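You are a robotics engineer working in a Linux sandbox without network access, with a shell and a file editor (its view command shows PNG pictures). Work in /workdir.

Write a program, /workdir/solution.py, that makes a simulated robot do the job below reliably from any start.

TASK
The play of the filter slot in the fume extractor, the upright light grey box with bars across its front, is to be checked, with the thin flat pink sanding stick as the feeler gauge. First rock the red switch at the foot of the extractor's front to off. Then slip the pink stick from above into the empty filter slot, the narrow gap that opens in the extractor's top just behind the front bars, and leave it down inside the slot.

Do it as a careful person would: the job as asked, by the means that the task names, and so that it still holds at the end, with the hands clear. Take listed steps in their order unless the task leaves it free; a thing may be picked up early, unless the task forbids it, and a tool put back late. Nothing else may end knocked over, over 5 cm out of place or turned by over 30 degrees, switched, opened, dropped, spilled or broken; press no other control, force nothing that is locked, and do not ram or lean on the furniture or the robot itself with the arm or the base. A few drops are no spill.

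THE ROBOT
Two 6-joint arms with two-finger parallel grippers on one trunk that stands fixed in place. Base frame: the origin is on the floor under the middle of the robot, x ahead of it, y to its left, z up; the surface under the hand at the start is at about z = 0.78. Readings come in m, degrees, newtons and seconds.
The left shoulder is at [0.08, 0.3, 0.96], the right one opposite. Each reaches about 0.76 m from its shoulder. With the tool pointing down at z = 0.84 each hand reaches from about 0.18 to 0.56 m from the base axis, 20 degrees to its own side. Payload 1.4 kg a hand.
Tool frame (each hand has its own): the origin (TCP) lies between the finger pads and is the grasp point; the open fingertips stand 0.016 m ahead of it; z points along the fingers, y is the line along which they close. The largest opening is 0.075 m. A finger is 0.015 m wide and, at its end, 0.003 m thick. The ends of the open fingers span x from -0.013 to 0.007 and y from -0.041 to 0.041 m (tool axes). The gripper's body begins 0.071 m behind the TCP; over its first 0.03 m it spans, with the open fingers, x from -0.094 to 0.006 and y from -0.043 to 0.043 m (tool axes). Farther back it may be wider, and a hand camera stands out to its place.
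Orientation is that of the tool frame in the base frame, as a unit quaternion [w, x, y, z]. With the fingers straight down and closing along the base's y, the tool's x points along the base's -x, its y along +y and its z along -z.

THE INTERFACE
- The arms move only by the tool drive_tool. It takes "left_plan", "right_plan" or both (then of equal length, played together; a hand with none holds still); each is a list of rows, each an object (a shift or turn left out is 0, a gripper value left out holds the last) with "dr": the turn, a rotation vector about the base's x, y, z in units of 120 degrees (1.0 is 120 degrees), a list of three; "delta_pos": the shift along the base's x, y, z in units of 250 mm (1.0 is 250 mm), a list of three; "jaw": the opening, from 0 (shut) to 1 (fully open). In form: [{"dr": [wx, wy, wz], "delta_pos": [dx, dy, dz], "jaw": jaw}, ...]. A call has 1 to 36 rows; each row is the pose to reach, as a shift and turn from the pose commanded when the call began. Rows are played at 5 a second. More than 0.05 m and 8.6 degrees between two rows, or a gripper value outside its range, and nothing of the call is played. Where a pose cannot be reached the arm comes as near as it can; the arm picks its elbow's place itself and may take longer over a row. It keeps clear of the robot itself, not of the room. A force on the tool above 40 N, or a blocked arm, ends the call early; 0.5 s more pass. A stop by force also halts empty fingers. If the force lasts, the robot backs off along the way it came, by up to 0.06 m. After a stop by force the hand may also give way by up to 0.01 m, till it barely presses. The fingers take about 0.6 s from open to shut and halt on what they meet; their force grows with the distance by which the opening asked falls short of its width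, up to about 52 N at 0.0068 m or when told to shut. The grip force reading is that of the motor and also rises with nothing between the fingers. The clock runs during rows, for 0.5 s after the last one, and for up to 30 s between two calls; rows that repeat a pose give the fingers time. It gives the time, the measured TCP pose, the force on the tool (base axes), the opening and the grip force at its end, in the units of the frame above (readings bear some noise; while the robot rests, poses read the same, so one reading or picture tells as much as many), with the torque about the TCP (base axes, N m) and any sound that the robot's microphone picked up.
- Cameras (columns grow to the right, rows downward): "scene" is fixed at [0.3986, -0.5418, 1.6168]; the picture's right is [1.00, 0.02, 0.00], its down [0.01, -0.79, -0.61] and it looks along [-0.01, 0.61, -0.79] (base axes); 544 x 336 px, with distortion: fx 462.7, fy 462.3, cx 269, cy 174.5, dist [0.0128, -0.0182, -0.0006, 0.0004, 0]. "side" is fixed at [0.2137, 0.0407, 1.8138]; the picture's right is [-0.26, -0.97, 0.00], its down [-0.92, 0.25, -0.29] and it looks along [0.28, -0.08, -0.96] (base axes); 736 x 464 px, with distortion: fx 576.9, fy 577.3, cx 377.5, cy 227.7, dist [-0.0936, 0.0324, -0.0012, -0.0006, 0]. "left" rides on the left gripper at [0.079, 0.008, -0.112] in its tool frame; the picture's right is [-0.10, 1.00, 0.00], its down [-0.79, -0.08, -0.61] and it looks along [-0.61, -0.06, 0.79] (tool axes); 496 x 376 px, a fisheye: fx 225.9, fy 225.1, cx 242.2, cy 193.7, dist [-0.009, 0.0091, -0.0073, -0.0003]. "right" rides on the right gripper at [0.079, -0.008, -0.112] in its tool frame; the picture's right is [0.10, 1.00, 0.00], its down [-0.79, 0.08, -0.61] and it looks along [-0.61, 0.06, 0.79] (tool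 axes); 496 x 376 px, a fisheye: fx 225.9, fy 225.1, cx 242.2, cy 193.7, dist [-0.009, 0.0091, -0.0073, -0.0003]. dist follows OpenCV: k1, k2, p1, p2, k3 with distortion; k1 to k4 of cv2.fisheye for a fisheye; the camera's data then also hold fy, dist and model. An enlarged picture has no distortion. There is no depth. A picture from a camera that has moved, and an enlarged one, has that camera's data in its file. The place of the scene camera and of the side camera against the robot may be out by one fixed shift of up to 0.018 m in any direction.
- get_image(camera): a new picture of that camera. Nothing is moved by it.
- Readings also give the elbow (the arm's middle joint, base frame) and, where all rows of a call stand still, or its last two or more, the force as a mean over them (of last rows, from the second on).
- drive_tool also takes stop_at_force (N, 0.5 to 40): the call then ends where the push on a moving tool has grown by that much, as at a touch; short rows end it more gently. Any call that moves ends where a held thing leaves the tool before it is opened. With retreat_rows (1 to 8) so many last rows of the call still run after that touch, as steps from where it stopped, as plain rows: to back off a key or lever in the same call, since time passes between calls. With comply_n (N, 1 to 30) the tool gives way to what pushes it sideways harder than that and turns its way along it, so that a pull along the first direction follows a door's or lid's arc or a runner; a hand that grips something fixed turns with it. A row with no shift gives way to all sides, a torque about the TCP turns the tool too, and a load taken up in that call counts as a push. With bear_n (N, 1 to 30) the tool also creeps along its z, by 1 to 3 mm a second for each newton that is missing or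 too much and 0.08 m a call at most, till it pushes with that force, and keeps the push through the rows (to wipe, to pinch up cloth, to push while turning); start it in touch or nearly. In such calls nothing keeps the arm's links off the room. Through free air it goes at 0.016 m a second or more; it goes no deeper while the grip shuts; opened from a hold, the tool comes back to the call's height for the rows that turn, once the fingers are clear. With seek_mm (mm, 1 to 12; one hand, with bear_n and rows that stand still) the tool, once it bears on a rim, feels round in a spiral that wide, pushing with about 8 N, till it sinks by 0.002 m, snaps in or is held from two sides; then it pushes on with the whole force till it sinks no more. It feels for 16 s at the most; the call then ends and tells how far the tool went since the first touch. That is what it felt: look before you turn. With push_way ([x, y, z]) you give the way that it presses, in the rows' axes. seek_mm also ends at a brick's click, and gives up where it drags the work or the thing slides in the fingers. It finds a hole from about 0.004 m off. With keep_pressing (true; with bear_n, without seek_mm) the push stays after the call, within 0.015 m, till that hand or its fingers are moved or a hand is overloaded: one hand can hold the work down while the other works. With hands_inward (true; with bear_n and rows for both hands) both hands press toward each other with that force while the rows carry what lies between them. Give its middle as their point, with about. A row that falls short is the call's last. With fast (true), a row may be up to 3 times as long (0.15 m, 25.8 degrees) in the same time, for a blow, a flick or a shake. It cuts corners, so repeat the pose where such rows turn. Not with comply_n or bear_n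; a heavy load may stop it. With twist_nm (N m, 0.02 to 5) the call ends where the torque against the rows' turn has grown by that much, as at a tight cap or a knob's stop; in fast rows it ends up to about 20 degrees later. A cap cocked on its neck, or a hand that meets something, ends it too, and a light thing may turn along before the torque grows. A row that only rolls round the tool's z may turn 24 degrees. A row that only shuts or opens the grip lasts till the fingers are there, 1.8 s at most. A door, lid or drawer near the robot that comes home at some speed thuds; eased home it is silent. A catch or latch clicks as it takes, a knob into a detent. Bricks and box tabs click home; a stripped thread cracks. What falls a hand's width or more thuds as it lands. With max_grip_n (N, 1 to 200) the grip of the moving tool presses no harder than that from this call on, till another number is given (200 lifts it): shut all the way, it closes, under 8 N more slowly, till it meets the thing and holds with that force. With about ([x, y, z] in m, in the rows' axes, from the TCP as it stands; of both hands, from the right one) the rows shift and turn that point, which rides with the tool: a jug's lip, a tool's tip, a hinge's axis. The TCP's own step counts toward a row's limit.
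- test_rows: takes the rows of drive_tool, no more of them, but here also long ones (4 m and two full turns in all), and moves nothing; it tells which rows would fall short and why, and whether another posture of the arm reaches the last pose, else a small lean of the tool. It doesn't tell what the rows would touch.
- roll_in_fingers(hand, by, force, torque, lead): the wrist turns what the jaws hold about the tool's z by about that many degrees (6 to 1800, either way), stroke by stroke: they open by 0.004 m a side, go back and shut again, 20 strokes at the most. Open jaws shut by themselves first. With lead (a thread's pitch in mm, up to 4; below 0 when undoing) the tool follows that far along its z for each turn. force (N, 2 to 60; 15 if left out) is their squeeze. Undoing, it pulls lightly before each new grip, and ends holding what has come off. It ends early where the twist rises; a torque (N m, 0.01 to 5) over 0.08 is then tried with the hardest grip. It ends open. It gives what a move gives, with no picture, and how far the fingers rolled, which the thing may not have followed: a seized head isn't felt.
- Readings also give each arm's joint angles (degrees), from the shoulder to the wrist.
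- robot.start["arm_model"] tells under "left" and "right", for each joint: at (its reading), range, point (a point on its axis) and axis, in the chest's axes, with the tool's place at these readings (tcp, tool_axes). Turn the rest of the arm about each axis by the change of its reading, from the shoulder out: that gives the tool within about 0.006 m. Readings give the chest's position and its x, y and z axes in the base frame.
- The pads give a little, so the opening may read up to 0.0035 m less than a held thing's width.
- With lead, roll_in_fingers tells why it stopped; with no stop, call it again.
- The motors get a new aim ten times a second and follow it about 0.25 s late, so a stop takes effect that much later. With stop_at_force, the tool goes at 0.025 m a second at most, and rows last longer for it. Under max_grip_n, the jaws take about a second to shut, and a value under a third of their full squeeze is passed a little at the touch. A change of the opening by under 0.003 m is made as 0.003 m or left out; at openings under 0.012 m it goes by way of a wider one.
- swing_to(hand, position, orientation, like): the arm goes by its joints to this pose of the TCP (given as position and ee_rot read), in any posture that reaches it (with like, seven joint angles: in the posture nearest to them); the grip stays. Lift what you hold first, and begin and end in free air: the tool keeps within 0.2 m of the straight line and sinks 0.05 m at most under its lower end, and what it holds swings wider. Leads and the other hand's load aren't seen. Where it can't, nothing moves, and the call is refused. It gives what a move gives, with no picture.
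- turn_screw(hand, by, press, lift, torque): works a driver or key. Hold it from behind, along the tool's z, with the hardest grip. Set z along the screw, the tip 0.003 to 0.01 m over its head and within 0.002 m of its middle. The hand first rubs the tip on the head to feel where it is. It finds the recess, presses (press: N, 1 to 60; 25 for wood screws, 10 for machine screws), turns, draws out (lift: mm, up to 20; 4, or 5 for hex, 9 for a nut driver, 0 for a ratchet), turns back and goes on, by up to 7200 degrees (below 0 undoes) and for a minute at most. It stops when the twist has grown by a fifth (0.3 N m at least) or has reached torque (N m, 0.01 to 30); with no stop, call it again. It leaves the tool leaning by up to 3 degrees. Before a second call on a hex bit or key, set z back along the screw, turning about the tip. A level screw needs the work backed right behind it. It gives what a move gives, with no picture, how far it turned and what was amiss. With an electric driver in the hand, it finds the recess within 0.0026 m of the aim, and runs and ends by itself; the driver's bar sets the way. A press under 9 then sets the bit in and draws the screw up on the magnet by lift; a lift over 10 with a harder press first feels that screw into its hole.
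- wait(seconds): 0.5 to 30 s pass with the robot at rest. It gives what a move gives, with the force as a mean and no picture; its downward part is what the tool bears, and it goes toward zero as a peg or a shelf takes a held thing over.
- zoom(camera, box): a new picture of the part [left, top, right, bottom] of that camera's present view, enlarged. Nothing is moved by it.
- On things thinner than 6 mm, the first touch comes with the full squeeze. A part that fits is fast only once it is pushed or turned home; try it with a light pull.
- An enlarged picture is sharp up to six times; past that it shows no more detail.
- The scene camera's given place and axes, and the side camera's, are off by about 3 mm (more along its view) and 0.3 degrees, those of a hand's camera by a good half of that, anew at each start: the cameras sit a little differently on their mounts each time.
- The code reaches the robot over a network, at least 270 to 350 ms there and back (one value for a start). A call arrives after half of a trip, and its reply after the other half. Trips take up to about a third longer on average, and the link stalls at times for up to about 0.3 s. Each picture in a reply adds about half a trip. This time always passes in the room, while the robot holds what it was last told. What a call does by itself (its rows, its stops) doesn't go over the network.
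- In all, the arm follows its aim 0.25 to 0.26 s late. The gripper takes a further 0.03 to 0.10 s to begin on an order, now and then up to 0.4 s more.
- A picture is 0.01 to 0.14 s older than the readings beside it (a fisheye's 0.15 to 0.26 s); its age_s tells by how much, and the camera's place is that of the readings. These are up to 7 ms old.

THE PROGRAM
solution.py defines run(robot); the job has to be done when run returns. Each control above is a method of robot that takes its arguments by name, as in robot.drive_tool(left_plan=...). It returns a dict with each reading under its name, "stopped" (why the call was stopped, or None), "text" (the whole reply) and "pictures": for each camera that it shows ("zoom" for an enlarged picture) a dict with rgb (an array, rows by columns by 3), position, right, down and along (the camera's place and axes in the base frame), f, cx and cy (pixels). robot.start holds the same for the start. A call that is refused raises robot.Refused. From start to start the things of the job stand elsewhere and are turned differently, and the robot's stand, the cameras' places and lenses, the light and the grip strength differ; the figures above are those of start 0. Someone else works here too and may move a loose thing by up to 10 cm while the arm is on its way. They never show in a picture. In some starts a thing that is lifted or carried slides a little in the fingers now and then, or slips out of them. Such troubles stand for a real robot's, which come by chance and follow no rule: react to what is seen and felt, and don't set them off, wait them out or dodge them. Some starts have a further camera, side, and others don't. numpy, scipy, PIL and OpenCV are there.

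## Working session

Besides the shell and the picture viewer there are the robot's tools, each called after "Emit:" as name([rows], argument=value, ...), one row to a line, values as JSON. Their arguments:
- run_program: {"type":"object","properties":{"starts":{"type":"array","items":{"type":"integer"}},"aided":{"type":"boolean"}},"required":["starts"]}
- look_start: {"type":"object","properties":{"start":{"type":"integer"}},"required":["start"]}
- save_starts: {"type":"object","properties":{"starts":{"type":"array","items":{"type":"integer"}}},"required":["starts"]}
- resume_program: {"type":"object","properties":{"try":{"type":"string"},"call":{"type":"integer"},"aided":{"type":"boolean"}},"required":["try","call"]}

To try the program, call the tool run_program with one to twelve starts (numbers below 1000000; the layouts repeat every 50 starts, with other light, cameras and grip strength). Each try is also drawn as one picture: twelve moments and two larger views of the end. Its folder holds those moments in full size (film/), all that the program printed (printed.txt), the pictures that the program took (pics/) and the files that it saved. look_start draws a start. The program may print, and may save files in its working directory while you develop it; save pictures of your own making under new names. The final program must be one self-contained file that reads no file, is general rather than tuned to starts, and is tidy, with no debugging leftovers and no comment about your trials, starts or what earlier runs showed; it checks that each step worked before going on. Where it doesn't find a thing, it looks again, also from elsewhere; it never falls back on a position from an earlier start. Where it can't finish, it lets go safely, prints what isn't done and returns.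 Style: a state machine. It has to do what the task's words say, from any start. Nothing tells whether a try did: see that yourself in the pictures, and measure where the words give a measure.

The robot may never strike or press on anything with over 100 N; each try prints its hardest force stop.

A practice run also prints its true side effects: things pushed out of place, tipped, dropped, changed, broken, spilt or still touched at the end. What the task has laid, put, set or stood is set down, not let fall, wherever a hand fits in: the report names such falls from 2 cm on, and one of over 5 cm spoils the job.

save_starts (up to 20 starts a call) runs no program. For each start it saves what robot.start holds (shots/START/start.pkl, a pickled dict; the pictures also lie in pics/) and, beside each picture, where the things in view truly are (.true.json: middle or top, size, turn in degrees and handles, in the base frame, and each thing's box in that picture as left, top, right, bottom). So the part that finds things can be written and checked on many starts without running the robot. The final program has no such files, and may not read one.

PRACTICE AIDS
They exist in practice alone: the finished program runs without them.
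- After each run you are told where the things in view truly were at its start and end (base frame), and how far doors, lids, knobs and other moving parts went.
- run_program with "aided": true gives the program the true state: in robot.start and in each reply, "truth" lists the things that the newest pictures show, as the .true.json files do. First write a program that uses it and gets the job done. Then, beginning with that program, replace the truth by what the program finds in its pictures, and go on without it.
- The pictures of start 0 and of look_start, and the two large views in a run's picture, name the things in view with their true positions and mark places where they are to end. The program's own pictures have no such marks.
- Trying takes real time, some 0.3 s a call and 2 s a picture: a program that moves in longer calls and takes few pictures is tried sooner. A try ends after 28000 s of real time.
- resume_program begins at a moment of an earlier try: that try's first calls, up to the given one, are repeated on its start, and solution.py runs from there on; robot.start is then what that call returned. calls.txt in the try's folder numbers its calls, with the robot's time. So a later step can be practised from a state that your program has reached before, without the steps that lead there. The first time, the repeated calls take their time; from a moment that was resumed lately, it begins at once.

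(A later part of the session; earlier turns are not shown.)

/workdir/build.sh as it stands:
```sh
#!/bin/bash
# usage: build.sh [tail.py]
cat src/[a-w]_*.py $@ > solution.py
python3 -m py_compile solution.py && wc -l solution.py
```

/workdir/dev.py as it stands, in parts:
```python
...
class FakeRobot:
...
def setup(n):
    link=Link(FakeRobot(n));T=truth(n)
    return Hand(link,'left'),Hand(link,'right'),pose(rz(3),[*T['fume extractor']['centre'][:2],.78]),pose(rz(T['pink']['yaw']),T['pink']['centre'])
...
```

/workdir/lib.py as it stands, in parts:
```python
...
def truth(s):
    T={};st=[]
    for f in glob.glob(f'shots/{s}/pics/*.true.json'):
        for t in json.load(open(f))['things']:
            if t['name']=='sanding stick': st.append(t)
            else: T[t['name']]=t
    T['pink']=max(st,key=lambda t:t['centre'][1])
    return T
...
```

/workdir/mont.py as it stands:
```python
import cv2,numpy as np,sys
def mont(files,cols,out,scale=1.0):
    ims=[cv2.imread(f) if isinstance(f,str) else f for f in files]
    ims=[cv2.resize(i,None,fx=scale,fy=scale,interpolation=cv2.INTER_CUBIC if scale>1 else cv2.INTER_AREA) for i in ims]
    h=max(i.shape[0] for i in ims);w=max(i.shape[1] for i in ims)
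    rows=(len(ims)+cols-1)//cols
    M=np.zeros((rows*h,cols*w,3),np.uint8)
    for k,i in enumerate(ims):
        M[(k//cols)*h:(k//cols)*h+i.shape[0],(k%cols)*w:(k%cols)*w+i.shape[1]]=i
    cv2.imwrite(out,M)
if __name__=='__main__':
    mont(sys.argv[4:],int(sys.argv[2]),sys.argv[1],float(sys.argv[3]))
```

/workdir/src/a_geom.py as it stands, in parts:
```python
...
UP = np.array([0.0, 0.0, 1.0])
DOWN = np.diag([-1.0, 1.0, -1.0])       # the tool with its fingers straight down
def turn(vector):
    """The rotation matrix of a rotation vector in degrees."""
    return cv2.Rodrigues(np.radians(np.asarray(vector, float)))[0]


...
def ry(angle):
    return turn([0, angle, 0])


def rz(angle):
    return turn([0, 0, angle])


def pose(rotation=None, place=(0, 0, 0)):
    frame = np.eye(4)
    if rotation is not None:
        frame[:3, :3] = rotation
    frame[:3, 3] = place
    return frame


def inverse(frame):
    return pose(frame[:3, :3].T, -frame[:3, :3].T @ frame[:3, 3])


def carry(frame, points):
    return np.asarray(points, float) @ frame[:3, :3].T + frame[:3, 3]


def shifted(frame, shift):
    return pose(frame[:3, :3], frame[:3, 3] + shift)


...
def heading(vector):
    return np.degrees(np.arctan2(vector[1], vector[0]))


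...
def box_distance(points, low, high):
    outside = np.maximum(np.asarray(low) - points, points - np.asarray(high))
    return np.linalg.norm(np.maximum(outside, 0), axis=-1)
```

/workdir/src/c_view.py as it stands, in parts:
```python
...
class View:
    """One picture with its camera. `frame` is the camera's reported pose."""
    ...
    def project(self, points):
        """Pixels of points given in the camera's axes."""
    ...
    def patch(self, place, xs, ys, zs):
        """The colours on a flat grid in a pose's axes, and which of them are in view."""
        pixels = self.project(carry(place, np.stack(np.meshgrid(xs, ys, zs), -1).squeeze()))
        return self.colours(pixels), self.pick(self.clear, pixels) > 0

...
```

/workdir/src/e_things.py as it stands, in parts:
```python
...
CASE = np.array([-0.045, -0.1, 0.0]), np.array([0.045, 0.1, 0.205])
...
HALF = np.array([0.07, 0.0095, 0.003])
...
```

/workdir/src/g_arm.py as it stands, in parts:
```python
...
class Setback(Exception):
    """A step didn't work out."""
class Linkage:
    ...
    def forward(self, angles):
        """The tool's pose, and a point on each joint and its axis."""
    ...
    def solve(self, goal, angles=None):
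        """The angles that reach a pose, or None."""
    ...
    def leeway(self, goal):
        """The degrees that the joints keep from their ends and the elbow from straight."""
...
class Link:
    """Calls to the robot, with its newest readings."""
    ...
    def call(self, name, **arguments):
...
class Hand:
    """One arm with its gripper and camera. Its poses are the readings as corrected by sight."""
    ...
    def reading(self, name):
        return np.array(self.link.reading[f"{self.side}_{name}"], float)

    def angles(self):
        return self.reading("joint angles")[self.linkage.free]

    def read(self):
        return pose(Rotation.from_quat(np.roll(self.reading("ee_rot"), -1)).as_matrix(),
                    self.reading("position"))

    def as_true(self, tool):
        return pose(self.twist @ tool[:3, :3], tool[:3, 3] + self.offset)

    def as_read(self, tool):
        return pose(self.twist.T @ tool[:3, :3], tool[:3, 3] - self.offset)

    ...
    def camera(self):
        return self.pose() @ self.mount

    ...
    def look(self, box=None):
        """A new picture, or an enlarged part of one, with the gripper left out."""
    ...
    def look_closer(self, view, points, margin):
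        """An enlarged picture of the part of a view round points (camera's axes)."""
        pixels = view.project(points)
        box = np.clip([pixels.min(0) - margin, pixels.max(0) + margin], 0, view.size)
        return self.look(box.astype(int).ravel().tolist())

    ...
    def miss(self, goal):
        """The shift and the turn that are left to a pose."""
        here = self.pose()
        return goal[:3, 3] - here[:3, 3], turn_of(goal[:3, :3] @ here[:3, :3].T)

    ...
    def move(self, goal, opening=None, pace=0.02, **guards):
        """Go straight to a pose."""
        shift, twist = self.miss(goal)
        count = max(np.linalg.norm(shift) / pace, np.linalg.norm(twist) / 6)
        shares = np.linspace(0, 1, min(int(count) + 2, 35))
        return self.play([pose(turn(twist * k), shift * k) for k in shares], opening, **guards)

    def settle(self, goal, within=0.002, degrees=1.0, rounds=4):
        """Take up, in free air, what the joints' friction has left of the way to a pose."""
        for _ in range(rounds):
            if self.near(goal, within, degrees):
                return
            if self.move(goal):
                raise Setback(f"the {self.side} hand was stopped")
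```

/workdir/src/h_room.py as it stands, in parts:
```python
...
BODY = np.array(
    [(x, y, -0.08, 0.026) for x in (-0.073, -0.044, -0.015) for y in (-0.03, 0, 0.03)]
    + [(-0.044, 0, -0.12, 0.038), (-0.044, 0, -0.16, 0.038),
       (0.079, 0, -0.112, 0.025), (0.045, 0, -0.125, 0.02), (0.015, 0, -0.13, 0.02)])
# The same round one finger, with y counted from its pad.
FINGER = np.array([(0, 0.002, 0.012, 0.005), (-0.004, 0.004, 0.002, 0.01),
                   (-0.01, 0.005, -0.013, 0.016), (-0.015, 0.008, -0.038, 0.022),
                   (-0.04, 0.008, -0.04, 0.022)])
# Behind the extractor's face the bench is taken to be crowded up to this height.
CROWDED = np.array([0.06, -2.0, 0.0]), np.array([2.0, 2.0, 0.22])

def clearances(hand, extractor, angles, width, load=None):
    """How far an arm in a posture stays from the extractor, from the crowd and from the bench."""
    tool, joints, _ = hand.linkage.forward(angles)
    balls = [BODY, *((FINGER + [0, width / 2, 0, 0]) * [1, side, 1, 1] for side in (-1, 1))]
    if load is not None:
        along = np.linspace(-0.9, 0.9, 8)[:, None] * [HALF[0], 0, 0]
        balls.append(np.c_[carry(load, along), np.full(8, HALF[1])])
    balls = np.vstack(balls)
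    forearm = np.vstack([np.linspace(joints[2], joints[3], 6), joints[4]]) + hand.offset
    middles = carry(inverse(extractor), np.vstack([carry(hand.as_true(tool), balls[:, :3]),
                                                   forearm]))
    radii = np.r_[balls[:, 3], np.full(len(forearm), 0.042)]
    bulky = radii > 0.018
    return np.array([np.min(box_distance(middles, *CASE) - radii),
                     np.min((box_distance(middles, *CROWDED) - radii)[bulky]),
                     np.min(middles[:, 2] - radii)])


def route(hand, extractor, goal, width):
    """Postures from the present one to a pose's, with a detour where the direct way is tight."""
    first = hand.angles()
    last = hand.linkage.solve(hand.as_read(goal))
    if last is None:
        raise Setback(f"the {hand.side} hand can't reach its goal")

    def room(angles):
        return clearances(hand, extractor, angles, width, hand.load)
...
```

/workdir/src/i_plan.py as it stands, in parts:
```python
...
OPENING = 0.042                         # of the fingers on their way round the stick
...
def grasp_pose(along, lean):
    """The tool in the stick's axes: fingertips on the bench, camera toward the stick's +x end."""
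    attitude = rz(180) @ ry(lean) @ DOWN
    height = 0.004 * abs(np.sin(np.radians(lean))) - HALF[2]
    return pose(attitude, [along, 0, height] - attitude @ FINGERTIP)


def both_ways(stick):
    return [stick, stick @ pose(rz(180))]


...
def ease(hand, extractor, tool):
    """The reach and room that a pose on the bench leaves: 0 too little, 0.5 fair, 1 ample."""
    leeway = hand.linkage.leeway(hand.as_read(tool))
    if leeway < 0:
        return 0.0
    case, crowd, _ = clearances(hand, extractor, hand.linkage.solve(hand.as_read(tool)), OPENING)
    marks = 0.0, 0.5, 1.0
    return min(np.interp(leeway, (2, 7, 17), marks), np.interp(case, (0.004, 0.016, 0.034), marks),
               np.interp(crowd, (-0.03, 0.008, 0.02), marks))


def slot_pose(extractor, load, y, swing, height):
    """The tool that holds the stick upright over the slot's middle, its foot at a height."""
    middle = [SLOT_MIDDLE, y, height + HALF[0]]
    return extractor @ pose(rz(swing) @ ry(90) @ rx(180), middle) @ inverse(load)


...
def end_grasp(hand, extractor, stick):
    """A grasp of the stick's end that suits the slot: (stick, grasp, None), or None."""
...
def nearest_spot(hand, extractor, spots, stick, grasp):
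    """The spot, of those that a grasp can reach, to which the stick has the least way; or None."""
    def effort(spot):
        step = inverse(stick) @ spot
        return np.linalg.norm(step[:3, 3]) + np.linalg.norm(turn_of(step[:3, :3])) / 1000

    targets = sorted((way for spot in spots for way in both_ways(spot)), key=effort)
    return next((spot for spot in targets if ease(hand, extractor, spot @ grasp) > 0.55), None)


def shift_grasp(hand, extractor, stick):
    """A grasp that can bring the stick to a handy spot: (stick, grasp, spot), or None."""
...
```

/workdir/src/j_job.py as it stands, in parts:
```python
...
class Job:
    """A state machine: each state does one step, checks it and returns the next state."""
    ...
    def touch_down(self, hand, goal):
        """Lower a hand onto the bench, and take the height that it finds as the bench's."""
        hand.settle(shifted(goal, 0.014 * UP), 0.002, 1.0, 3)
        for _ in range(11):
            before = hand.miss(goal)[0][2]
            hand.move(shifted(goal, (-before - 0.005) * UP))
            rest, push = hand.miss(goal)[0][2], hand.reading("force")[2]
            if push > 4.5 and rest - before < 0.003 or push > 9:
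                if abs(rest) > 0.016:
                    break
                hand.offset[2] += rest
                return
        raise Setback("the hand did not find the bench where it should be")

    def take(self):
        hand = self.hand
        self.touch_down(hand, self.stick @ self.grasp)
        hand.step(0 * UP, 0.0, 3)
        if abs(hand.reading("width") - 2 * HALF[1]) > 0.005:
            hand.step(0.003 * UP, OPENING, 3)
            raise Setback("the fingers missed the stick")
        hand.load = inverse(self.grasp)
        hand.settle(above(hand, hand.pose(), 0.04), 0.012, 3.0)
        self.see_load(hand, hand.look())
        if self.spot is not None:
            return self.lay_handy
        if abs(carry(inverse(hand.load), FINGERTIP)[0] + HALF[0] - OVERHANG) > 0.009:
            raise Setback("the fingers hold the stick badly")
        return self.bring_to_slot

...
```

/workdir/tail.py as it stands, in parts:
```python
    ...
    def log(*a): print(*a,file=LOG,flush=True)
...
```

```bash
cd /workdir && ls runs/013_start50/film; grep -n "the arm was" runs/013_start50/log.txt | cut -c130-500; sed -n '50,72p' runs/013_start50/calls.txt | cut -c1-150
```

```text
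00_0s.png
01_19s.png
02_31s.png
03_53s.png
04_70s.png
05_83s.png
06_102s.png
07_121s.png
08_143s.png
09_170s.png
10_190s.png
11_222s.png
left hand): the arm was blocked (forearm on something outside); the commanded pose is now the measured one
50 78.2 s drive_tool
51 78.5 s get_image
52 79.1 s zoom
53 83.4 s drive_tool
54 85.1 s drive_tool
55 86.5 s drive_tool
56 88.0 s drive_tool
57 89.6 s drive_tool
58 91.0 s drive_tool
59 92.4 s drive_tool
60 93.6 s drive_tool
61 96.4 s drive_tool
62 98.1 s drive_tool
63 99.3 s drive_tool
64 100.5 s drive_tool
65 101.8 s drive_tool
66 103.0 s drive_tool
67 104.2 s drive_tool
68 105.5 s drive_tool
69 106.9 s drive_tool
70 108.1 s drive_tool
71 110.0 s drive_tool
72 111.9 s drive_tool
```

View /workdir/runs/013_start50/film/05_83s.png

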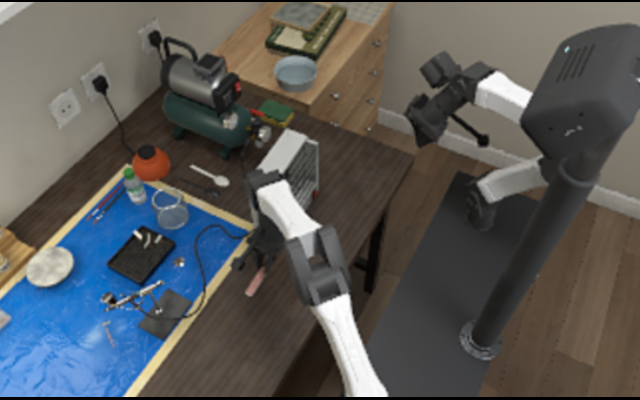

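```bash
cd /workdir && cat > t9.py <<'EOF'
from dev import *
np.set_printoptions(precision=0)
L,R,E,S=setup(0)
D=pickle.load(open('runs/013_start50/views.pkl','rb'))
d=D[11];TE=d['TE'];print('TE',TE[:3,3]*1000,heading(TE[:3,0]),'true',E[:3,3]*1000)
L.twist=turn([-5,-1.5,-1.6]);L.offset=np.array([8.9,14.8,8.4])/1000
for tip,tilt in (([-53.5,235.3,57.3],1),([-31.4,225.8,46.6],3.8),([-19,222,37.4],4.8),([-50,240,14],0)):
    stick=TE@pose(rz(90)@ry(tilt),np.array(tip)/1000)
    tool=stick@pose(place=[0,0,.003])@grasp_pose(0,2.4)
    a=L.linkage.solve(L.as_read(tool));T,J,A=L.linkage.forward(a)
    print(tip,'angles',a,'clear',clearances(L,TE,a,.018)*1000)
    print(' joints E (offset only)',(carry(inverse(TE),J+L.offset)*1000).tolist().__repr__()[:0],[np.round(p*1000).tolist() for p in carry(inverse(TE),J[2:]+L.offset)])
    print(' joints E (no fix, true E)',[np.round(p*1000).tolist() for p in carry(inverse(E),J[2:])])
print('joints in tool',[np.round(p*1000).tolist() for p in carry(inverse(T),J[2:])])
print('axes in tool',np.round(A[2:]@T[:3,:3],2).tolist())
EOF
python3 t9.py
```

```text
TE [ 529. -145.  783.] 0.9115847312421524 true [ 524. -143.  780.]
[-53.5, 235.3, 57.3] angles [ 35.  63.  41.  81.  94. -52.] clear [14. 35. 56.]
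 joints E (offset only)  [[-247.0, 317.0, 306.0], [-43.0, 169.0, 307.0], [-16.0, 150.0, 230.0], [-49.0, 177.0, 199.0]]
 joints E (no fix, true E) [[-240.0, 309.0, 301.0], [-42.0, 154.0, 302.0], [-16.0, 133.0, 225.0], [-47.0, 162.0, 193.0]]Traceback (most recent call last):
  File "/workdir/t9.py", line 10, in <module>
    a=L.linkage.solve(L.as_read(tool));T,J,A=L.linkage.forward(a)
                                             ~~~~~~~~~~~~~~~~~^^^
  File "<string>", line 636, in forward
TypeError: unsupported operand type(s) for -: 'NoneType' and 'float'
```

```bash
cd /workdir && cat > probe_arm.py <<'EOF'

import pickle as _pk
def run(robot):
    link=Link(robot);L,R=Hand(link,'left'),Hand(link,'right');out=[]
    L.move(pose(DOWN,[0.36,0.3,0.92]),0.03)
    L.settle(pose(DOWN,[0.36,0.3,0.92]))
    R.move(pose(DOWN,[0.3,-0.3,1.0]),0.075)
    def snap():
        V=R.look();J=L.linkage.forward(L.angles())
        Z=R.look_closer(V,carry(inverse(R.camera()),[J[1][3],J[1][4],J[1][5],L.pose()[:3,3]]),45)
        out.append(dict(V=dict(rgb=Z.rgb,f=Z.focal[0],fy=Z.focal[1],cx=Z.centre[0],cy=Z.centre[1],model=Z.model,dist=Z.dist,right=Z.frame[:3,0],down=Z.frame[:3,1],along=Z.frame[:3,2],position=Z.frame[:3,3]),cam=R.camera(),J=J,tool=L.pose()))
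    g=pose(rz(60)@ry(-115)@DOWN,[0.38,-0.08,1.17])
    print(R.linkage.leeway(g))
    R.move(g);R.settle(g);snap()
    g=pose(rz(-40)@DOWN@rz(-50),[0.33,0.17,0.92]);print(L.linkage.leeway(g))
    L.move(pose(DOWN@rz(90),[0.36,0.3,0.92]));snap()
    V=View(link.call('get_image',camera='side')['pictures']['side']);J=L.linkage.forward(L.angles())
    px=V.project(carry(inverse(V.frame),J[1][2:]));box=np.clip([px.min(0)-60,px.max(0)+60],0,V.size).astype(int).ravel().tolist()
    Z=View(link.call('zoom',camera='side',box=box)['pictures']['zoom'])
    out.append(dict(V=dict(rgb=Z.rgb,f=Z.focal[0],fy=Z.focal[1],cx=Z.centre[0],cy=Z.centre[1],model=Z.model,dist=Z.dist,right=Z.frame[:3,0],down=Z.frame[:3,1],along=Z.frame[:3,2],position=Z.frame[:3,3]),cam=Z.frame,J=J,tool=L.pose()))
    _pk.dump(out,open('arm.pkl','wb'))
EOF
python3 - <<'EOF'
from dev import *
L,R,E,S=setup(0)
for p in ([0.38,-0.08,1.17],[0.4,-0.1,1.15],[0.42,-0.12,1.15]):
  for yaw in (60,75,85):
    print(p,yaw,R.linkage.leeway(pose(rz(yaw)@ry(-115)@DOWN,p)))
T,J,A=L.linkage.forward(L.angles());print(carry(inverse(T),J)*1000);print(A@T[:3,:3])
EOF
./build.sh probe_arm.py
```

```text
[0.38, -0.08, 1.17] 60 14.144881408460648
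[0.38, -0.08, 1.17] 75 -1.0
[0.38, -0.08, 1.17] 85 -1.0
[0.4, -0.1, 1.15] 60 4.022021762339477
[0.4, -0.1, 1.15] 75 -1.0
[0.4, -0.1, 1.15] 85 -1.0
[0.42, -0.12, 1.15] 60 0.019665069430473636
[0.42, -0.12, 1.15] 75 -1.0
[0.42, -0.12, 1.15] 85 -1.0
[[ 336.6704   -0.4057  -32.5339]
 [ 316.7402   -0.6087  -73.4676]
 [ 198.5606   -1.8588 -309.5255]
 [ -44.0591   -0.5137 -240.2475]
 [ -83.534     0.1604 -166.2902]
 [ -43.9691   -0.0256 -130.9478]]
[[-0.0017  0.0069  1.    ]
 [ 0.0034  1.     -0.0069]
 [ 0.0034  1.     -0.0069]
 [ 0.0034  1.     -0.0069]
 [-1.      0.0034 -0.    ]
 [-0.     -0.     -1.    ]]
1366 solution.py
```

Emit:
run_program(starts=[0], aided=true)

```text
start 0: the program ran to its end; ended at 20 s after 13 calls; force stops 0; side effects: none; picture: runs/014_start0/film.png
truly, at the start (base frame, m): extractor switch middle [0.477, -0.213, 0.803], turned to 12.0 degrees (shut -12.0, open 12.0); sanding stick middle [0.49, 0.08, 0.783], turned -117.0 degrees; extractor filter slot top [0.496, -0.144, 0.824], turned -87.0 degrees; airbrush needle stop middle [0.595, 0.245, 0.939], turned to 0.0 degrees (shut 0.0, open 270.0); airbrush holder middle [0.627, 0.265, 0.852], turned -90.0 degrees; airbrush middle [0.641, 0.295, 0.908], turned -134.0 degrees; airbrush trigger middle [0.655, 0.304, 0.919], turned to -0.0 degrees (shut 0.0, open 22.0); fume extractor middle [0.524, -0.143, 0.882], turned -87.0 degrees; extractor rotor middle [0.537, -0.142, 0.899], turned to 0.1 degrees (shut 0.0, open 360.0); fume extractor cord middle [0.576, -0.272, 0.807]; sanding stick middle [0.605, -0.324, 0.783], turned -90.0 degrees; toothpick with putty middle [0.699, 0.361, 0.783], turned 59.0 degrees; model stowage box middle [0.61, 0.55, 0.79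], turned -80.0 degrees; sanding stick middle [0.635, -0.32, 0.783], turned -92.0 degrees; airbrush cup lid middle [0.68, 0.125, 0.785], turned -90.0 degrees; fume extractor plug middle [0.647, -0.211, 0.801], turned -83.0 degrees
truly, at the end (base frame, m): extractor switch middle [0.477, -0.213, 0.803], turned to 12.0 degrees (shut -12.0, open 12.0); sanding stick middle [0.49, 0.08, 0.783], turned -117.0 degrees; extractor filter slot top [0.496, -0.144, 0.824], turned -87.0 degrees; airbrush needle stop middle [0.595, 0.245, 0.939], turned to 0.0 degrees (shut 0.0, open 270.0); airbrush middle [0.641, 0.295, 0.908], turned -134.0 degrees; airbrush holder middle [0.627, 0.265, 0.852], turned -90.0 degrees; airbrush trigger middle [0.655, 0.304, 0.919], turned to -0.0 degrees (shut 0.0, open 22.0); extractor rotor middle [0.537, -0.142, 0.899], turned to 0.1 degrees (shut 0.0, open 360.0); fume extractor middle [0.524, -0.143, 0.882], turned -87.0 degrees; toothpick with putty middle [0.699, 0.361, 0.783], turned 59.0 degrees; model stowage box middle [0.61, 0.55, 0.79], turned -80.0 degrees; airbrush cup lid middle [0.68, 0.125, 0.785], turned -90.0 degrees; braided air hose middle [0.625, 0.024, 0.799]; spring cover plate middle [0.732, 0.121, 0.844], turned -90.0 degrees; narrow armour strip middle [0.747, 0.145, 0.845], turned -90.0 degrees; long side armour plate middle [0.603, 0.619, 0.782], turned -84.0 degrees
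truly, parts that move: extractor switch turns from -12 (shut) to 12 (open) degrees: 12 at the start, 12 to 12 on the way, 12 at the end; airbrush needle stop turns from 0 (shut) to 270 (open) degrees: 0 at the start, 0 to 0 on the way, 0 at the end; airbrush trigger turns from 0 (shut) to 22 (open) degrees: -0 at the start, -0 to -0 on the way, -0 at the end; extractor rotor turns from 0 (shut) to 360 (open) degrees: 0.1 at the start, 0.1 to 0.1 on the way, 0.1 at the end
14.144881408460648
24.166204551826958
```

```bash
cd /workdir && cat > t11.py <<'EOF'
from dev import *
D=pickle.load(open('runs/014_start0/arm.pkl','rb'));ims=[]
for d in D:
    V=View(d['V']);im=V.rgb[:,:,::-1].copy();im=np.clip(255*(im/255.)**0.6,0,255).astype(np.uint8)
    T,J,A=d['J']
    B=[(p,.042,(0,0,255)) for p in np.vstack([np.linspace(J[2],J[3],6),J[4]])]+[(carry(T,b[:3]),b[3],(0,255,0)) for b in BODY]
    for p,r,c in B:
        q=carry(inverse(d['cam']),p);u=V.project(q)
        cv2.circle(im,tuple(u.astype(int)),int(r*V.focal[0]/q[2]),c,1,cv2.LINE_AA);cv2.circle(im,tuple(u.astype(int)),2,c,-1)
    s=560/im.shape[0];ims.append(cv2.resize(im,None,fx=s,fy=s))
cv2.imwrite('v/a.png',np.hstack([i[:560] for i in ims]));print(np.hstack(ims).shape)
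EOF
python3 t11.py
```

```text
(560, 2014, 3)
```

View /workdir/v/a.png

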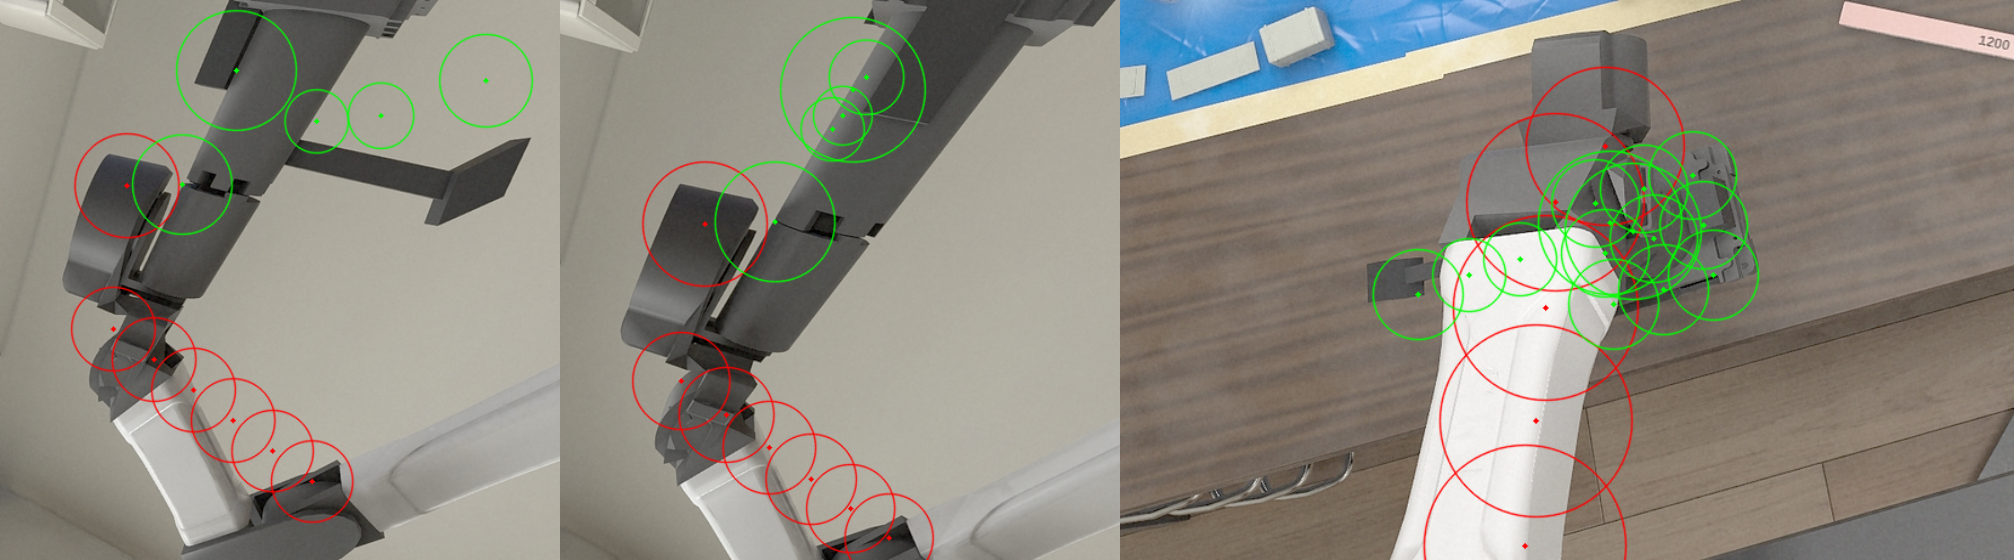

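```bash
cd /workdir && cat > t12.py <<'EOF'
import glob,re,collections,numpy as np
S=collections.defaultdict(list)
for f in glob.glob('runs/01[0-3]_*/log.txt'):
    st=''
    for l in open(f):
        if l.startswith('== '): st=l.split()[1]
        m=re.search(r'tip \[(.*?)\] F \[(.*?)\]',l)
        if m:
            t=[float(x) for x in m.group(1).split()];F=[float(x) for x in m.group(2).split()]
            if st in('take','lay_handy','recover') and t[2]<12: k=st+'_low'
            else: k=st
            S[k].append(F+[f])
for k,v in S.items():
    F=np.array([x[:3] for x in v]);i=np.argmax(F[:,2])
    print(k.ljust(15),len(F),'Fz pct',np.percentile(F[:,2],[0,1,99,100]).round(1),'Fxy max',np.linalg.norm(F[:,:2],axis=1).max().round(1),v[i][3].split('/')[1])
EOF
python3 t12.py
```

```text
draw_back       84 Fz pct [-3.5 -2.7  2.   2.4] Fxy max 6.0 011_start7
seek_extractor  42 Fz pct [0.5 0.5 3.8 4.3] Fxy max 3.3 011_start0
switch_off      703 Fz pct [-4.5 -3.7  3.6  8.4] Fxy max 12.4 010_start3
seek_stick      222 Fz pct [-5.4 -4.3  3.8  4.6] Fxy max 5.4 011_start8
close_in        375 Fz pct [-2.4 -2.2  2.7  3. ] Fxy max 13.1 011_start16
take            235 Fz pct [-4.5 -3.7  2.6  2.8] Fxy max 8.4 011_start3
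take_low        450 Fz pct [-3.5 -2.3 18.3 20.5] Fxy max 9.6 011_start12
bring_to_slot   192 Fz pct [-7.2 -5.9  2.6  2.8] Fxy max 11.3 010_start18
lower           1003 Fz pct [-3.9 -2.6  3.7  4.9] Fxy max 11.8 013_start78
let_go          153 Fz pct [-4.3 -3.6  2.8  2.9] Fxy max 8.9 012_start15
check           144 Fz pct [-3.8 -3.1  3.2  3.4] Fxy max 4.7 011_start12
finish          33 Fz pct [-3.4 -3.2  2.5  2.6] Fxy max 3.7 013_start59
lay_handy       207 Fz pct [-3.5 -3.1  6.7 14.6] Fxy max 10.2 013_start50
lay_handy_low   145 Fz pct [-1.9 -1.6 11.8 14.5] Fxy max 7.5 011_start13
recover         19 Fz pct [-3.7 -3.6 -0.5 -0.4] Fxy max 7.1 011_start8
recover_low     2 Fz pct [-2.  -2.  -0.5 -0.5] Fxy max 6.6 011_start8
choose_grasp    2 Fz pct [1.5 1.5 3.1 3.1] Fxy max 2.8 010_start16
```

```bash
cd /workdir && cat > t13.py <<'EOF'
from dev import *
import sys,multiprocessing as mp
def one(a):
    n,seed=a
    L,R,E,S=setup(n);rng=np.random.default_rng(seed*100+n)
    if seed:
        for _ in range(100):
            an=rng.uniform(0,360);r=rng.uniform(.03,.1)
            T=pose(rz(rng.uniform(-30,30))@S[:3,:3],S[:3,3]+r*rz(an)[:,0])
            P=carry(inverse(E)@T,np.linspace(-1,1,15)[:,None]*[HALF[0],0,0])
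            if box_distance(P,*CASE).min()>.02 and P[:,0].min()>-.21: break
        S=T
    t=time.time()
    for h in (L,R):
        p=end_grasp(h,E,S) or shift_grasp(h,E,S)
        if p: break
    Q=inverse(E)@S
    if not p: return n,seed,None,Q[:3,3]*1000,heading(Q[:3,0]),time.time()-t
    a=h.linkage.solve(p[0]@p[1])
    return n,seed,(h.side,'direct' if p[2] is None else 'shift',round(ease(h,E,p[0]@p[1]),2),None if p[2] is None else round(ease(h,E,p[2]@p[1]),2)),Q[:3,3]*1000,heading(Q[:3,0]),time.time()-t
if __name__=='__main__':
    ns=sorted(int(os.path.basename(d)) for d in glob.glob('shots/*') if int(os.path.basename(d))<30) if (os:=__import__('os')) else 0
    res=mp.Pool(4).map(one,[(n,s) for s in range(int(sys.argv[1])) for n in ns])
    np.set_printoptions(precision=0)
    for moved in(0,1):
        r=[x for x in res if bool(x[1])==moved]
        if not r: continue
        print('moved',moved,'n',len(r),'none',sum(x[2] is None for x in r),'direct',sum(x[2] is not None and x[2][1]=='direct' for x in r),'right',sum(x[2] is not None and x[2][0]=='right' for x in r),'tight',sum(x[2] is not None and x[2][2]<.4 for x in r),'spot<.9',sum(x[2] is not None and (x[2][3] or 1)<.9 for x in r),'tmax %.1f'%max(x[5] for x in r))
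        for x in r:
            if x[2] is None or x[2][2]<.4: print('  ',x[0],x[1],x[2],x[3],'%.0f'%x[4])
EOF
nproc; export OMP_NUM_THREADS=1 OPENBLAS_NUM_THREADS=1; time python3 t13.py 5
```

```text
2
moved 0 n 30 none 0 direct 11 right 0 tight 1 spot<.9 2 tmax 2.5
   18 0 ('left', 'shift', np.float64(0.22), np.float64(1.0)) [ -5. 258.   3.] -86
moved 1 n 120 none 6 direct 54 right 0 tight 9 spot<.9 6 tmax 5.5
   0 1 None [ 74. 246.   3.] -114
   2 1 None [ 19. 295.   3.] -88
   18 1 None [ 80. 213.   3.] -99
   19 1 ('left', 'shift', np.float64(0.05), np.float64(1.0)) [ 25. 210.   3.] -117
   25 1 ('left', 'shift', np.float64(0.25), np.float64(0.97)) [ 10. 228.   3.] 69
   1 2 ('left', 'shift', np.float64(0.16), np.float64(0.8)) [ 10. 295.   3.] -96
   6 2 None [ 37. 262.   3.] 89
   18 2 None [ 66. 245.   3.] -68
   23 2 ('left', 'shift', np.float64(0.16), np.float64(1.0)) [ 11. 249.   3.] -103
   15 3 ('left', 'shift', np.float64(0.16), np.float64(1.0)) [ 53. 293.   3.] 113
   18 3 ('left', 'shift', np.float64(0.02), np.float64(1.0)) [ 75. 232.   3.] -59
   0 4 ('left', 'shift', np.float64(0.12), np.float64(1.0)) [  4. 292.   3.] -91
   6 4 None [ 35. 321.   3.] 88
   17 4 ('left', 'shift', np.float64(0.26), np.float64(1.0)) [  7. 199.   3.] -80
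   19 4 ('left', 'shift', np.float64(0.07), np.float64(1.0)) [ 31. 219.   3.] -138
real	0m55.017s
user	1m45.598s
sys	0m1.556s
```

```bash
cd /workdir && cat > t14.py <<'EOF'
from dev import *
import re,sys
o=[]
for d in sorted(glob.glob(f'runs/{sys.argv[1]}_start*')):
    n=int(d.split('start')[1])
    try: T=truth(n%50)
    except Exception: continue
    E=pose(rz(3),[*T['fume extractor']['centre'][:2],.78]);c=carry(inverse(E),T['pink']['centre'])*1000
    m=re.search(r'== take stick \[(.*?)\]',open(d+'/log.txt').read())
    if m: o.append(f"{n}:{np.linalg.norm(np.array(m.group(1).split(),float)-c):.0f}")
print(' '.join(o))
EOF
python3 t14.py '01[0-3]'
```

```text
1:9 16:2 18:8 5:3 9:13 0:8 10:2 11:4 12:4 13:6 16:2 2:4 3:9 4:3 6:7 7:8 8:3 10:2 12:4 13:6 14:3 15:9 17:6 19:2 21:4 22:2 23:2 24:8 8:2 50:15 51:7 53:4 55:2 59:5 66:2 68:11 70:8 75:7 76:9 77:5 78:4
```

```bash
cd /workdir && python3 - <<'EOF'
p='src/h_room.py';s=open(p).read()
s=s.replace('''       (0.079, 0, -0.112, 0.025), (0.045, 0, -0.125, 0.02), (0.015, 0, -0.13, 0.02)])''','''       (0.083, 0, -0.12, 0.028), (0.045, 0, -0.135, 0.02), (0.015, 0, -0.135, 0.02)])''')
old=s[s.index('    tool, joints, _ = hand.linkage.forward(angles)'):s.index('    bulky = radii')]
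new='''    tool, joints, axes = hand.linkage.forward(angles)
    balls = [BODY, *((FINGER + [0, width / 2, 0, 0]) * [1, side, 1, 1] for side in (-1, 1))]
    if load is not None:
        along = np.linspace(-0.9, 0.9, 8)[:, None] * [HALF[0], 0, 0]
        balls.append(np.c_[carry(load, along), np.full(8, HALF[1])])
    motor = joints[4] + 0.028 * axes[4] * np.sign(axes[4] @ (joints[4] - joints[5]))
    arm = np.vstack([np.linspace(joints[2], joints[3], 6), np.linspace(joints[3], motor, 3)[1:]])
    balls = np.vstack([*balls, np.c_[carry(inverse(tool), arm), np.full(len(arm), 0.042)]])
    middles, radii = carry(inverse(extractor) @ hand.as_true(tool), balls[:, :3]), balls[:, 3]
'''
s=s.replace(old,new)
open(p,'w').write(s)

p='src/g_arm.py';s=open(p).read()
s=s.replace('''            if self.move(goal):
                raise Setback(f"the {self.side} hand was stopped")''','''            if self.move(goal) or self.reading("force")[2] > 6.5:
                raise Setback(f"the {self.side} arm has met something")''')
open(p,'w').write(s)

p='src/i_plan.py';s=open(p).read()
s=s.replace('''    return next((spot for spot in targets if ease(hand, extractor, spot @ grasp) > 0.55), None)''','''    return next((spot for least in (0.9, 0.55) for spot in targets
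                 if ease(hand, extractor, spot @ grasp) > least), None)''')
open(p,'w').write(s)

p='src/j_job.py';s=open(p).read()
old=s[s.index('        for _ in range(11):'):s.index('    def take(self):')]
new='''        for _ in range(15):
            before = hand.miss(goal)[0][2]
            hand.move(shifted(goal, (-before - 0.005) * UP))
            rest, push = hand.miss(goal)[0][2], hand.reading("force")[2]
            touches = push > 4.5 and rest - before < 0.003 or push > 9
            if touches and abs(rest) < 0.016:
                hand.offset[2] += rest
                return
            if touches or rest > 0.016:
                break
        raise Setback("the hand did not find the bench where it should be")

'''
s=s.replace(old,new)
open(p,'w').write(s)
EOF
export OMP_NUM_THREADS=1 OPENBLAS_NUM_THREADS=1; time python3 t13.py 5
```

```text
moved 0 n 30 none 1 direct 7 right 0 tight 2 spot<.9 0 tmax 4.7
   0 0 ('left', 'shift', np.float64(0.34), np.float64(1.0)) [-22. 224.   3.] -120
   2 0 ('left', 'shift', np.float64(0.34), np.float64(1.0)) [-23. 238.   3.] -107
   18 0 None [ -5. 258.   3.] -86
moved 1 n 120 none 13 direct 41 right 1 tight 6 spot<.9 0 tmax 5.6
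   0 1 None [ 74. 246.   3.] -114
   1 1 ('left', 'shift', np.float64(0.09), np.float64(1.0)) [ -7. 281.   3.] -78
   2 1 None [ 19. 295.   3.] -88
   12 1 ('left', 'shift', np.float64(0.33), np.float64(1.0)) [ -0. 298.   3.] -109
   18 1 None [ 80. 213.   3.] -99
   19 1 None [ 25. 210.   3.] -117
   25 1 None [ 10. 228.   3.] 69
   1 2 None [ 10. 295.   3.] -96
   3 2 ('left', 'shift', np.float64(0.14), np.float64(1.0)) [ -4. 228.   3.] 103
   6 2 None [ 37. 262.   3.] 89
   14 2 ('left', 'shift', np.float64(0.06), np.float64(1.0)) [ 16. 226.   3.] 108
   18 2 None [ 66. 245.   3.] -68
   23 2 None [ 11. 249.   3.] -103
   15 3 None [ 53. 293.   3.] 113
   18 3 None [ 75. 232.   3.] -59
   0 4 None [  4. 292.   3.] -91
   3 4 ('left', 'shift', np.float64(0.1), np.float64(1.0)) [ 35. 366.   3.] 115
   6 4 None [ 35. 321.   3.] 88
   17 4 ('left', 'shift', np.float64(0.01), np.float64(1.0)) [  7. 199.   3.] -80
real	1m1.935s
user	1m59.596s
sys	0m1.555s
```

```bash
cd /workdir && cat > t9.py <<'EOF'
from dev import *
import sys
np.set_printoptions(precision=0)
for n in (18,0,2):
    L,R,E,S=setup(n);print(n,E[:3,3]*1000,S[:3,3]*1000)
    for w,way in enumerate(both_ways(S)):
        for along in (0,-.058,.058):
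            o=[]
            for lean in (15,0,-15,-30,-40):
                T=way@grasp_pose(along,lean);lw=L.linkage.leeway(T)
                o.append('       -       ' if lw<0 else f"{lw:3.0f}/"+'/'.join(f'{c*1000:3.0f}' for c in clearances(L,E,L.linkage.solve(T),OPENING)[:2]).ljust(11))
            print(' ',w,f'{along*1000:4.0f}',*o)
T=truth(18)
E=pose(rz(3),[*T['fume extractor']['centre'][:2],.78])
for k,t in T.items():
    if 'centre' in t:
        c=carry(inverse(E),t['centre'])*1000
        if c[0]<260: print(k,c,np.array(t.get('size',[0]))*1000)
EOF
python3 t9.py
```

```text
18 [574. -43. 780.] [556. 214. 783.]
  0    0  21/ 85/-39      16/ 47/-41      10/ 15/-42            -               -       
  0  -58  28/143/-34      23/105/-38      17/ 72/-40       9/ 48/-42            -       
  0   58  14/ 27/-42      10/-11/-42            -               -               -       
  1    0        -         10/ 53/-42      26/ 84/-42      34/114/-40      37/135/-39    
  1  -58        -               -         13/ 26/-42      29/ 56/-42      36/ 77/-41    
  1   58  10/ 67/-42      23/115/-42      29/142/-40      31/172/-37      29/193/-35    
0 [ 524. -143.  780.] [490.  80. 783.]
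  0    0  24/ 58/-42      27/ 28/-42      26/ 15/-15      21/ -3/ 12      15/-33/ 31    
  0  -58  18/108/-42      25/ 75/-42      28/ 47/-42      28/ 29/-21      24/ 22/ -3    
  0   58  29/ 17/-36      26/ 20/-10      20/-13/ 18      13/-42/ 47       4/-39/ 62    
  1    0  24/-39/ 32      27/  5/  7      26/ 44/-21      21/ 70/-42      15/ 88/-42    
  1  -58  17/-37/ 61      25/-42/ 41      28/ -6/ 13      28/ 20/-15      24/ 38/-32    
  1   58  29/ 17/  0      26/ 62/-26      20/ 94/-42      13/121/-42       4/139/-42    
2 [474. -93. 780.] [439. 143. 783.]
  0    0  32/ 67/-42      26/ 30/-36      19/  1/-18      10/ -9/  0       3/-23/ 13    
  0  -58  40/122/-42      34/ 86/-42      27/ 55/-39      19/ 31/-22      13/ 21/-10    
  0   58  24/ 12/-32      18/ -9/-15      11/ -2/  3       2/-42/ 23            -       
  1    0  34/-31/ 13      40/ 18/ -4      36/ 59/-22      29/ 88/-39      24/108/-42    
  1  -58  28/-42/ 36      37/-42/ 18      44/  4/ -0      39/ 33/-18      34/ 53/-29    
  1   58  39/ 32/ -9      35/ 82/-25      28/115/-42      20/144/-42      13/164/-42    
extractor switch [-51. -67.  23.] [0]
airbrush needle stop [ 91. 384. 159.] [0]
fume extractor cord [  45. -132.   27.] [0]
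airbrush holder [124. 402.  72.] [129.  94. 143.]
fume extractor [  0.   0. 102.] [200.  90. 205.]
extractor rotor [ 13.   0. 119.] [0]
airbrush [140. 431. 128.] [137.  27.  73.]
airbrush trigger [154. 440. 139.] [0]
braided air hose [110. 161.  19.] [0]
airbrush cup lid [170. 259.   5.] [28. 28.  9.]
fume extractor plug [119. -74.  21.] [36. 40. 43.]
pressure knob [ 164. -146.  136.] [0]
pink [ -5. 258.   3.] [140.  19.   6.]
```

```bash
cd /workdir && cat > t9.py <<'EOF'
from dev import *
ims=[]
for n,cam in ((0,'side'),(0,'scene')):
    L,R,E,S=setup(n);V=View(FakeRobot(n).start['pictures'][cam])
    xs,ys=np.arange(.4,-.25,-.001),np.arange(.6,-.4,-.001)
    c,seen=V.patch(inverse(V.frame)@E,xs,ys,0.0)
    im=np.clip(c,0,255).astype(np.uint8).transpose(1,0,2)[:,:,::-1].copy()
    for x in(.06,.14): cv2.line(im,(0,int((.4-x)*1000)),(1000,int((.4-x)*1000)),(0,255,255),1)
    for y in(.32,-.32,.1,-.1): cv2.line(im,(int((.6-y)*1000),0),(int((.6-y)*1000),650),(0,255,255),1)
    ims.append(im[50:550])
cv2.imwrite('v/a.png',np.vstack(ims))
EOF
python3 t9.py
```

```text
(no output)
```

View /workdir/v/a.png

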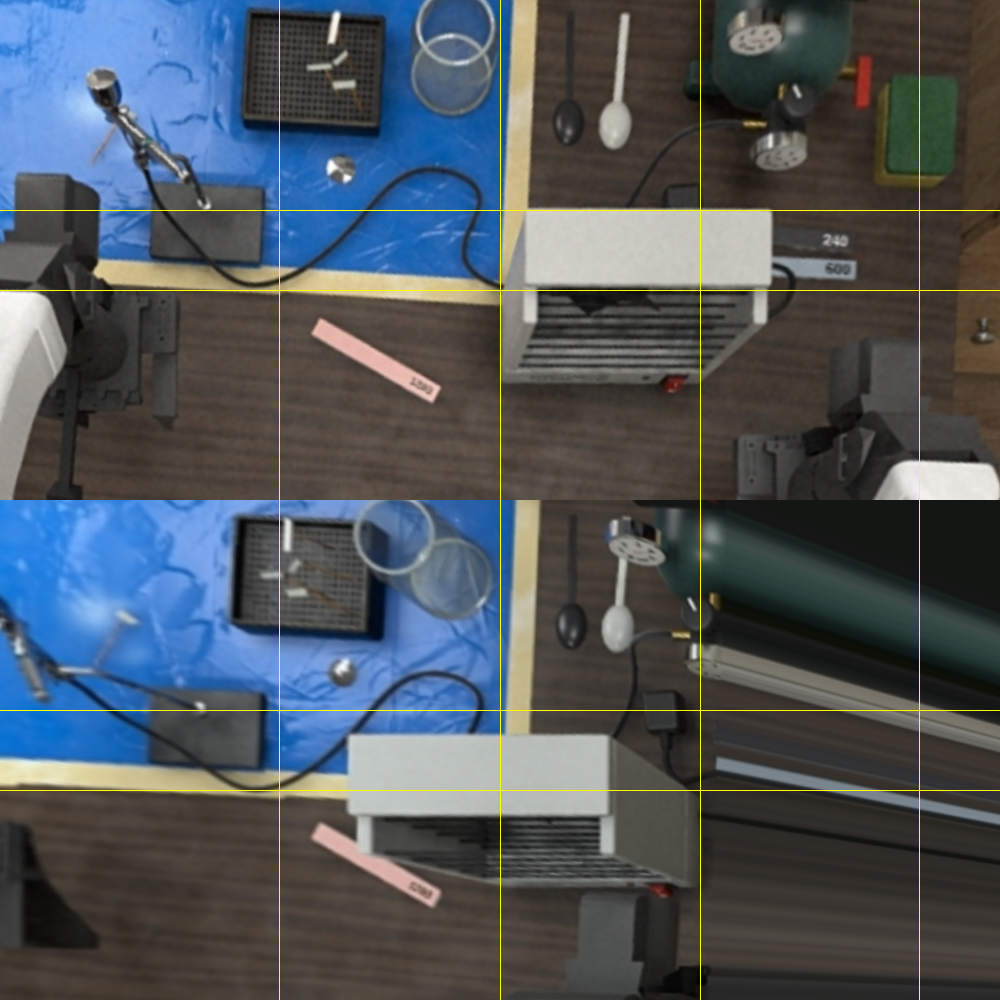

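```bash
cd /workdir && python3 - <<'EOF'
p='src/h_room.py';s=open(p).read()
old=s[s.index("# Behind the extractor's face"):s.index('def clearances')]
new='''# What the arms keep off, as boxes in the extractor's axes: the extractor itself, and the crowded
# parts of the bench behind it and farther off to its sides.
KEEP_OFF = [CASE, ([0.15, -2, 0], [2, 2, 0.2]),
            ([0.07, 0.34, 0], [2, 2, 0.18]), ([0.07, -2, 0], [2, -0.34, 0.18])]


'''
s=s.replace(old,new)
s=s.replace('''    """How far an arm in a posture stays from the extractor, from the crowd and from the bench."""''','''    """How far an arm in a posture stays from the things on the bench, and from the bench."""''')
old=s[s.index('    bulky = radii'):s.index('def route')]
new='''    return np.array([min(np.min(box_distance(middles, *box) - radii) for box in KEEP_OFF),
                     np.min(middles[:, 2] - radii)])


'''
s=s.replace(old,new)
open(p,'w').write(s)
p='src/i_plan.py';s=open(p).read()
old=s[s.index('    case, crowd, _ = clearances'):s.index('def slot_pose')]
new='''    room = clearances(hand, extractor, hand.linkage.solve(hand.as_read(tool)), OPENING)[0]
    marks = 0.0, 0.5, 1.0
    return min(np.interp(leeway, (2, 7, 17), marks), np.interp(room, (0.004, 0.016, 0.034), marks))


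'''
s=s.replace(old,new)
open(p,'w').write(s)
EOF
export OMP_NUM_THREADS=1 OPENBLAS_NUM_THREADS=1; time python3 t13.py 5
```

```text
moved 0 n 30 none 0 direct 8 right 0 tight 0 spot<.9 0 tmax 2.1
moved 1 n 120 none 7 direct 47 right 0 tight 2 spot<.9 0 tmax 5.7
   0 1 None [ 74. 246.   3.] -114
   18 1 None [ 80. 213.   3.] -99
   19 1 ('left', 'shift', np.float64(0.33), np.float64(1.0)) [ 25. 210.   3.] -117
   6 2 None [ 37. 262.   3.] 89
   18 2 None [ 66. 245.   3.] -68
   15 3 None [ 53. 293.   3.] 113
   18 3 ('left', 'shift', np.float64(0.19), np.float64(0.94)) [ 75. 232.   3.] -59
   3 4 None [ 35. 366.   3.] 115
   6 4 None [ 35. 321.   3.] 88
real	0m49.080s
user	1m34.135s
sys	0m1.091s
```

```bash
cd /workdir && cat > inject.py <<'EOF'


# ======== development only: a forced slip ========
_logged_run = run
def run(robot):
    import zlib
    rng=np.random.default_rng(zlib.crc32(robot.start['pictures']['left']['rgb'].tobytes())+SALT)
    want=int(rng.choice(WHEN));count=[0];on=[False];done=[False]
    _bring=Job.bring_to_slot
    def bring_to_slot(self): on[0]=True;return _bring(self)
    Job.bring_to_slot=bring_to_slot
    _call=Link.call
    def call(self,name,**a):
        if name=='drive_tool' and on[0] and not done[0]:
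            count[0]+=1
            if count[0]>want:
                done[0]=True
                key=[k for k in a if k.endswith('_plan')][0];rows=a[key];k=int(rng.integers(0,max(1,len(rows)-3)))
                print('forced slip in call',want,'row',k,'of',len(rows))
                a[key]=[{**r,'jaw':.36} if i>=k else r for i,r in enumerate(rows)]
                _call(self,name,**a)
                return _call(self,name,**{key:[{'jaw':0.}]*3})
        return _call(self,name,**a)
    Link.call=call
    _logged_run(robot)
EOF
echo "SALT=0;WHEN=[0,0,0,1,2,3,4]" > salt.py; ./build.sh tail.py inject.py salt.py
```

```text
1440 solution.py
```

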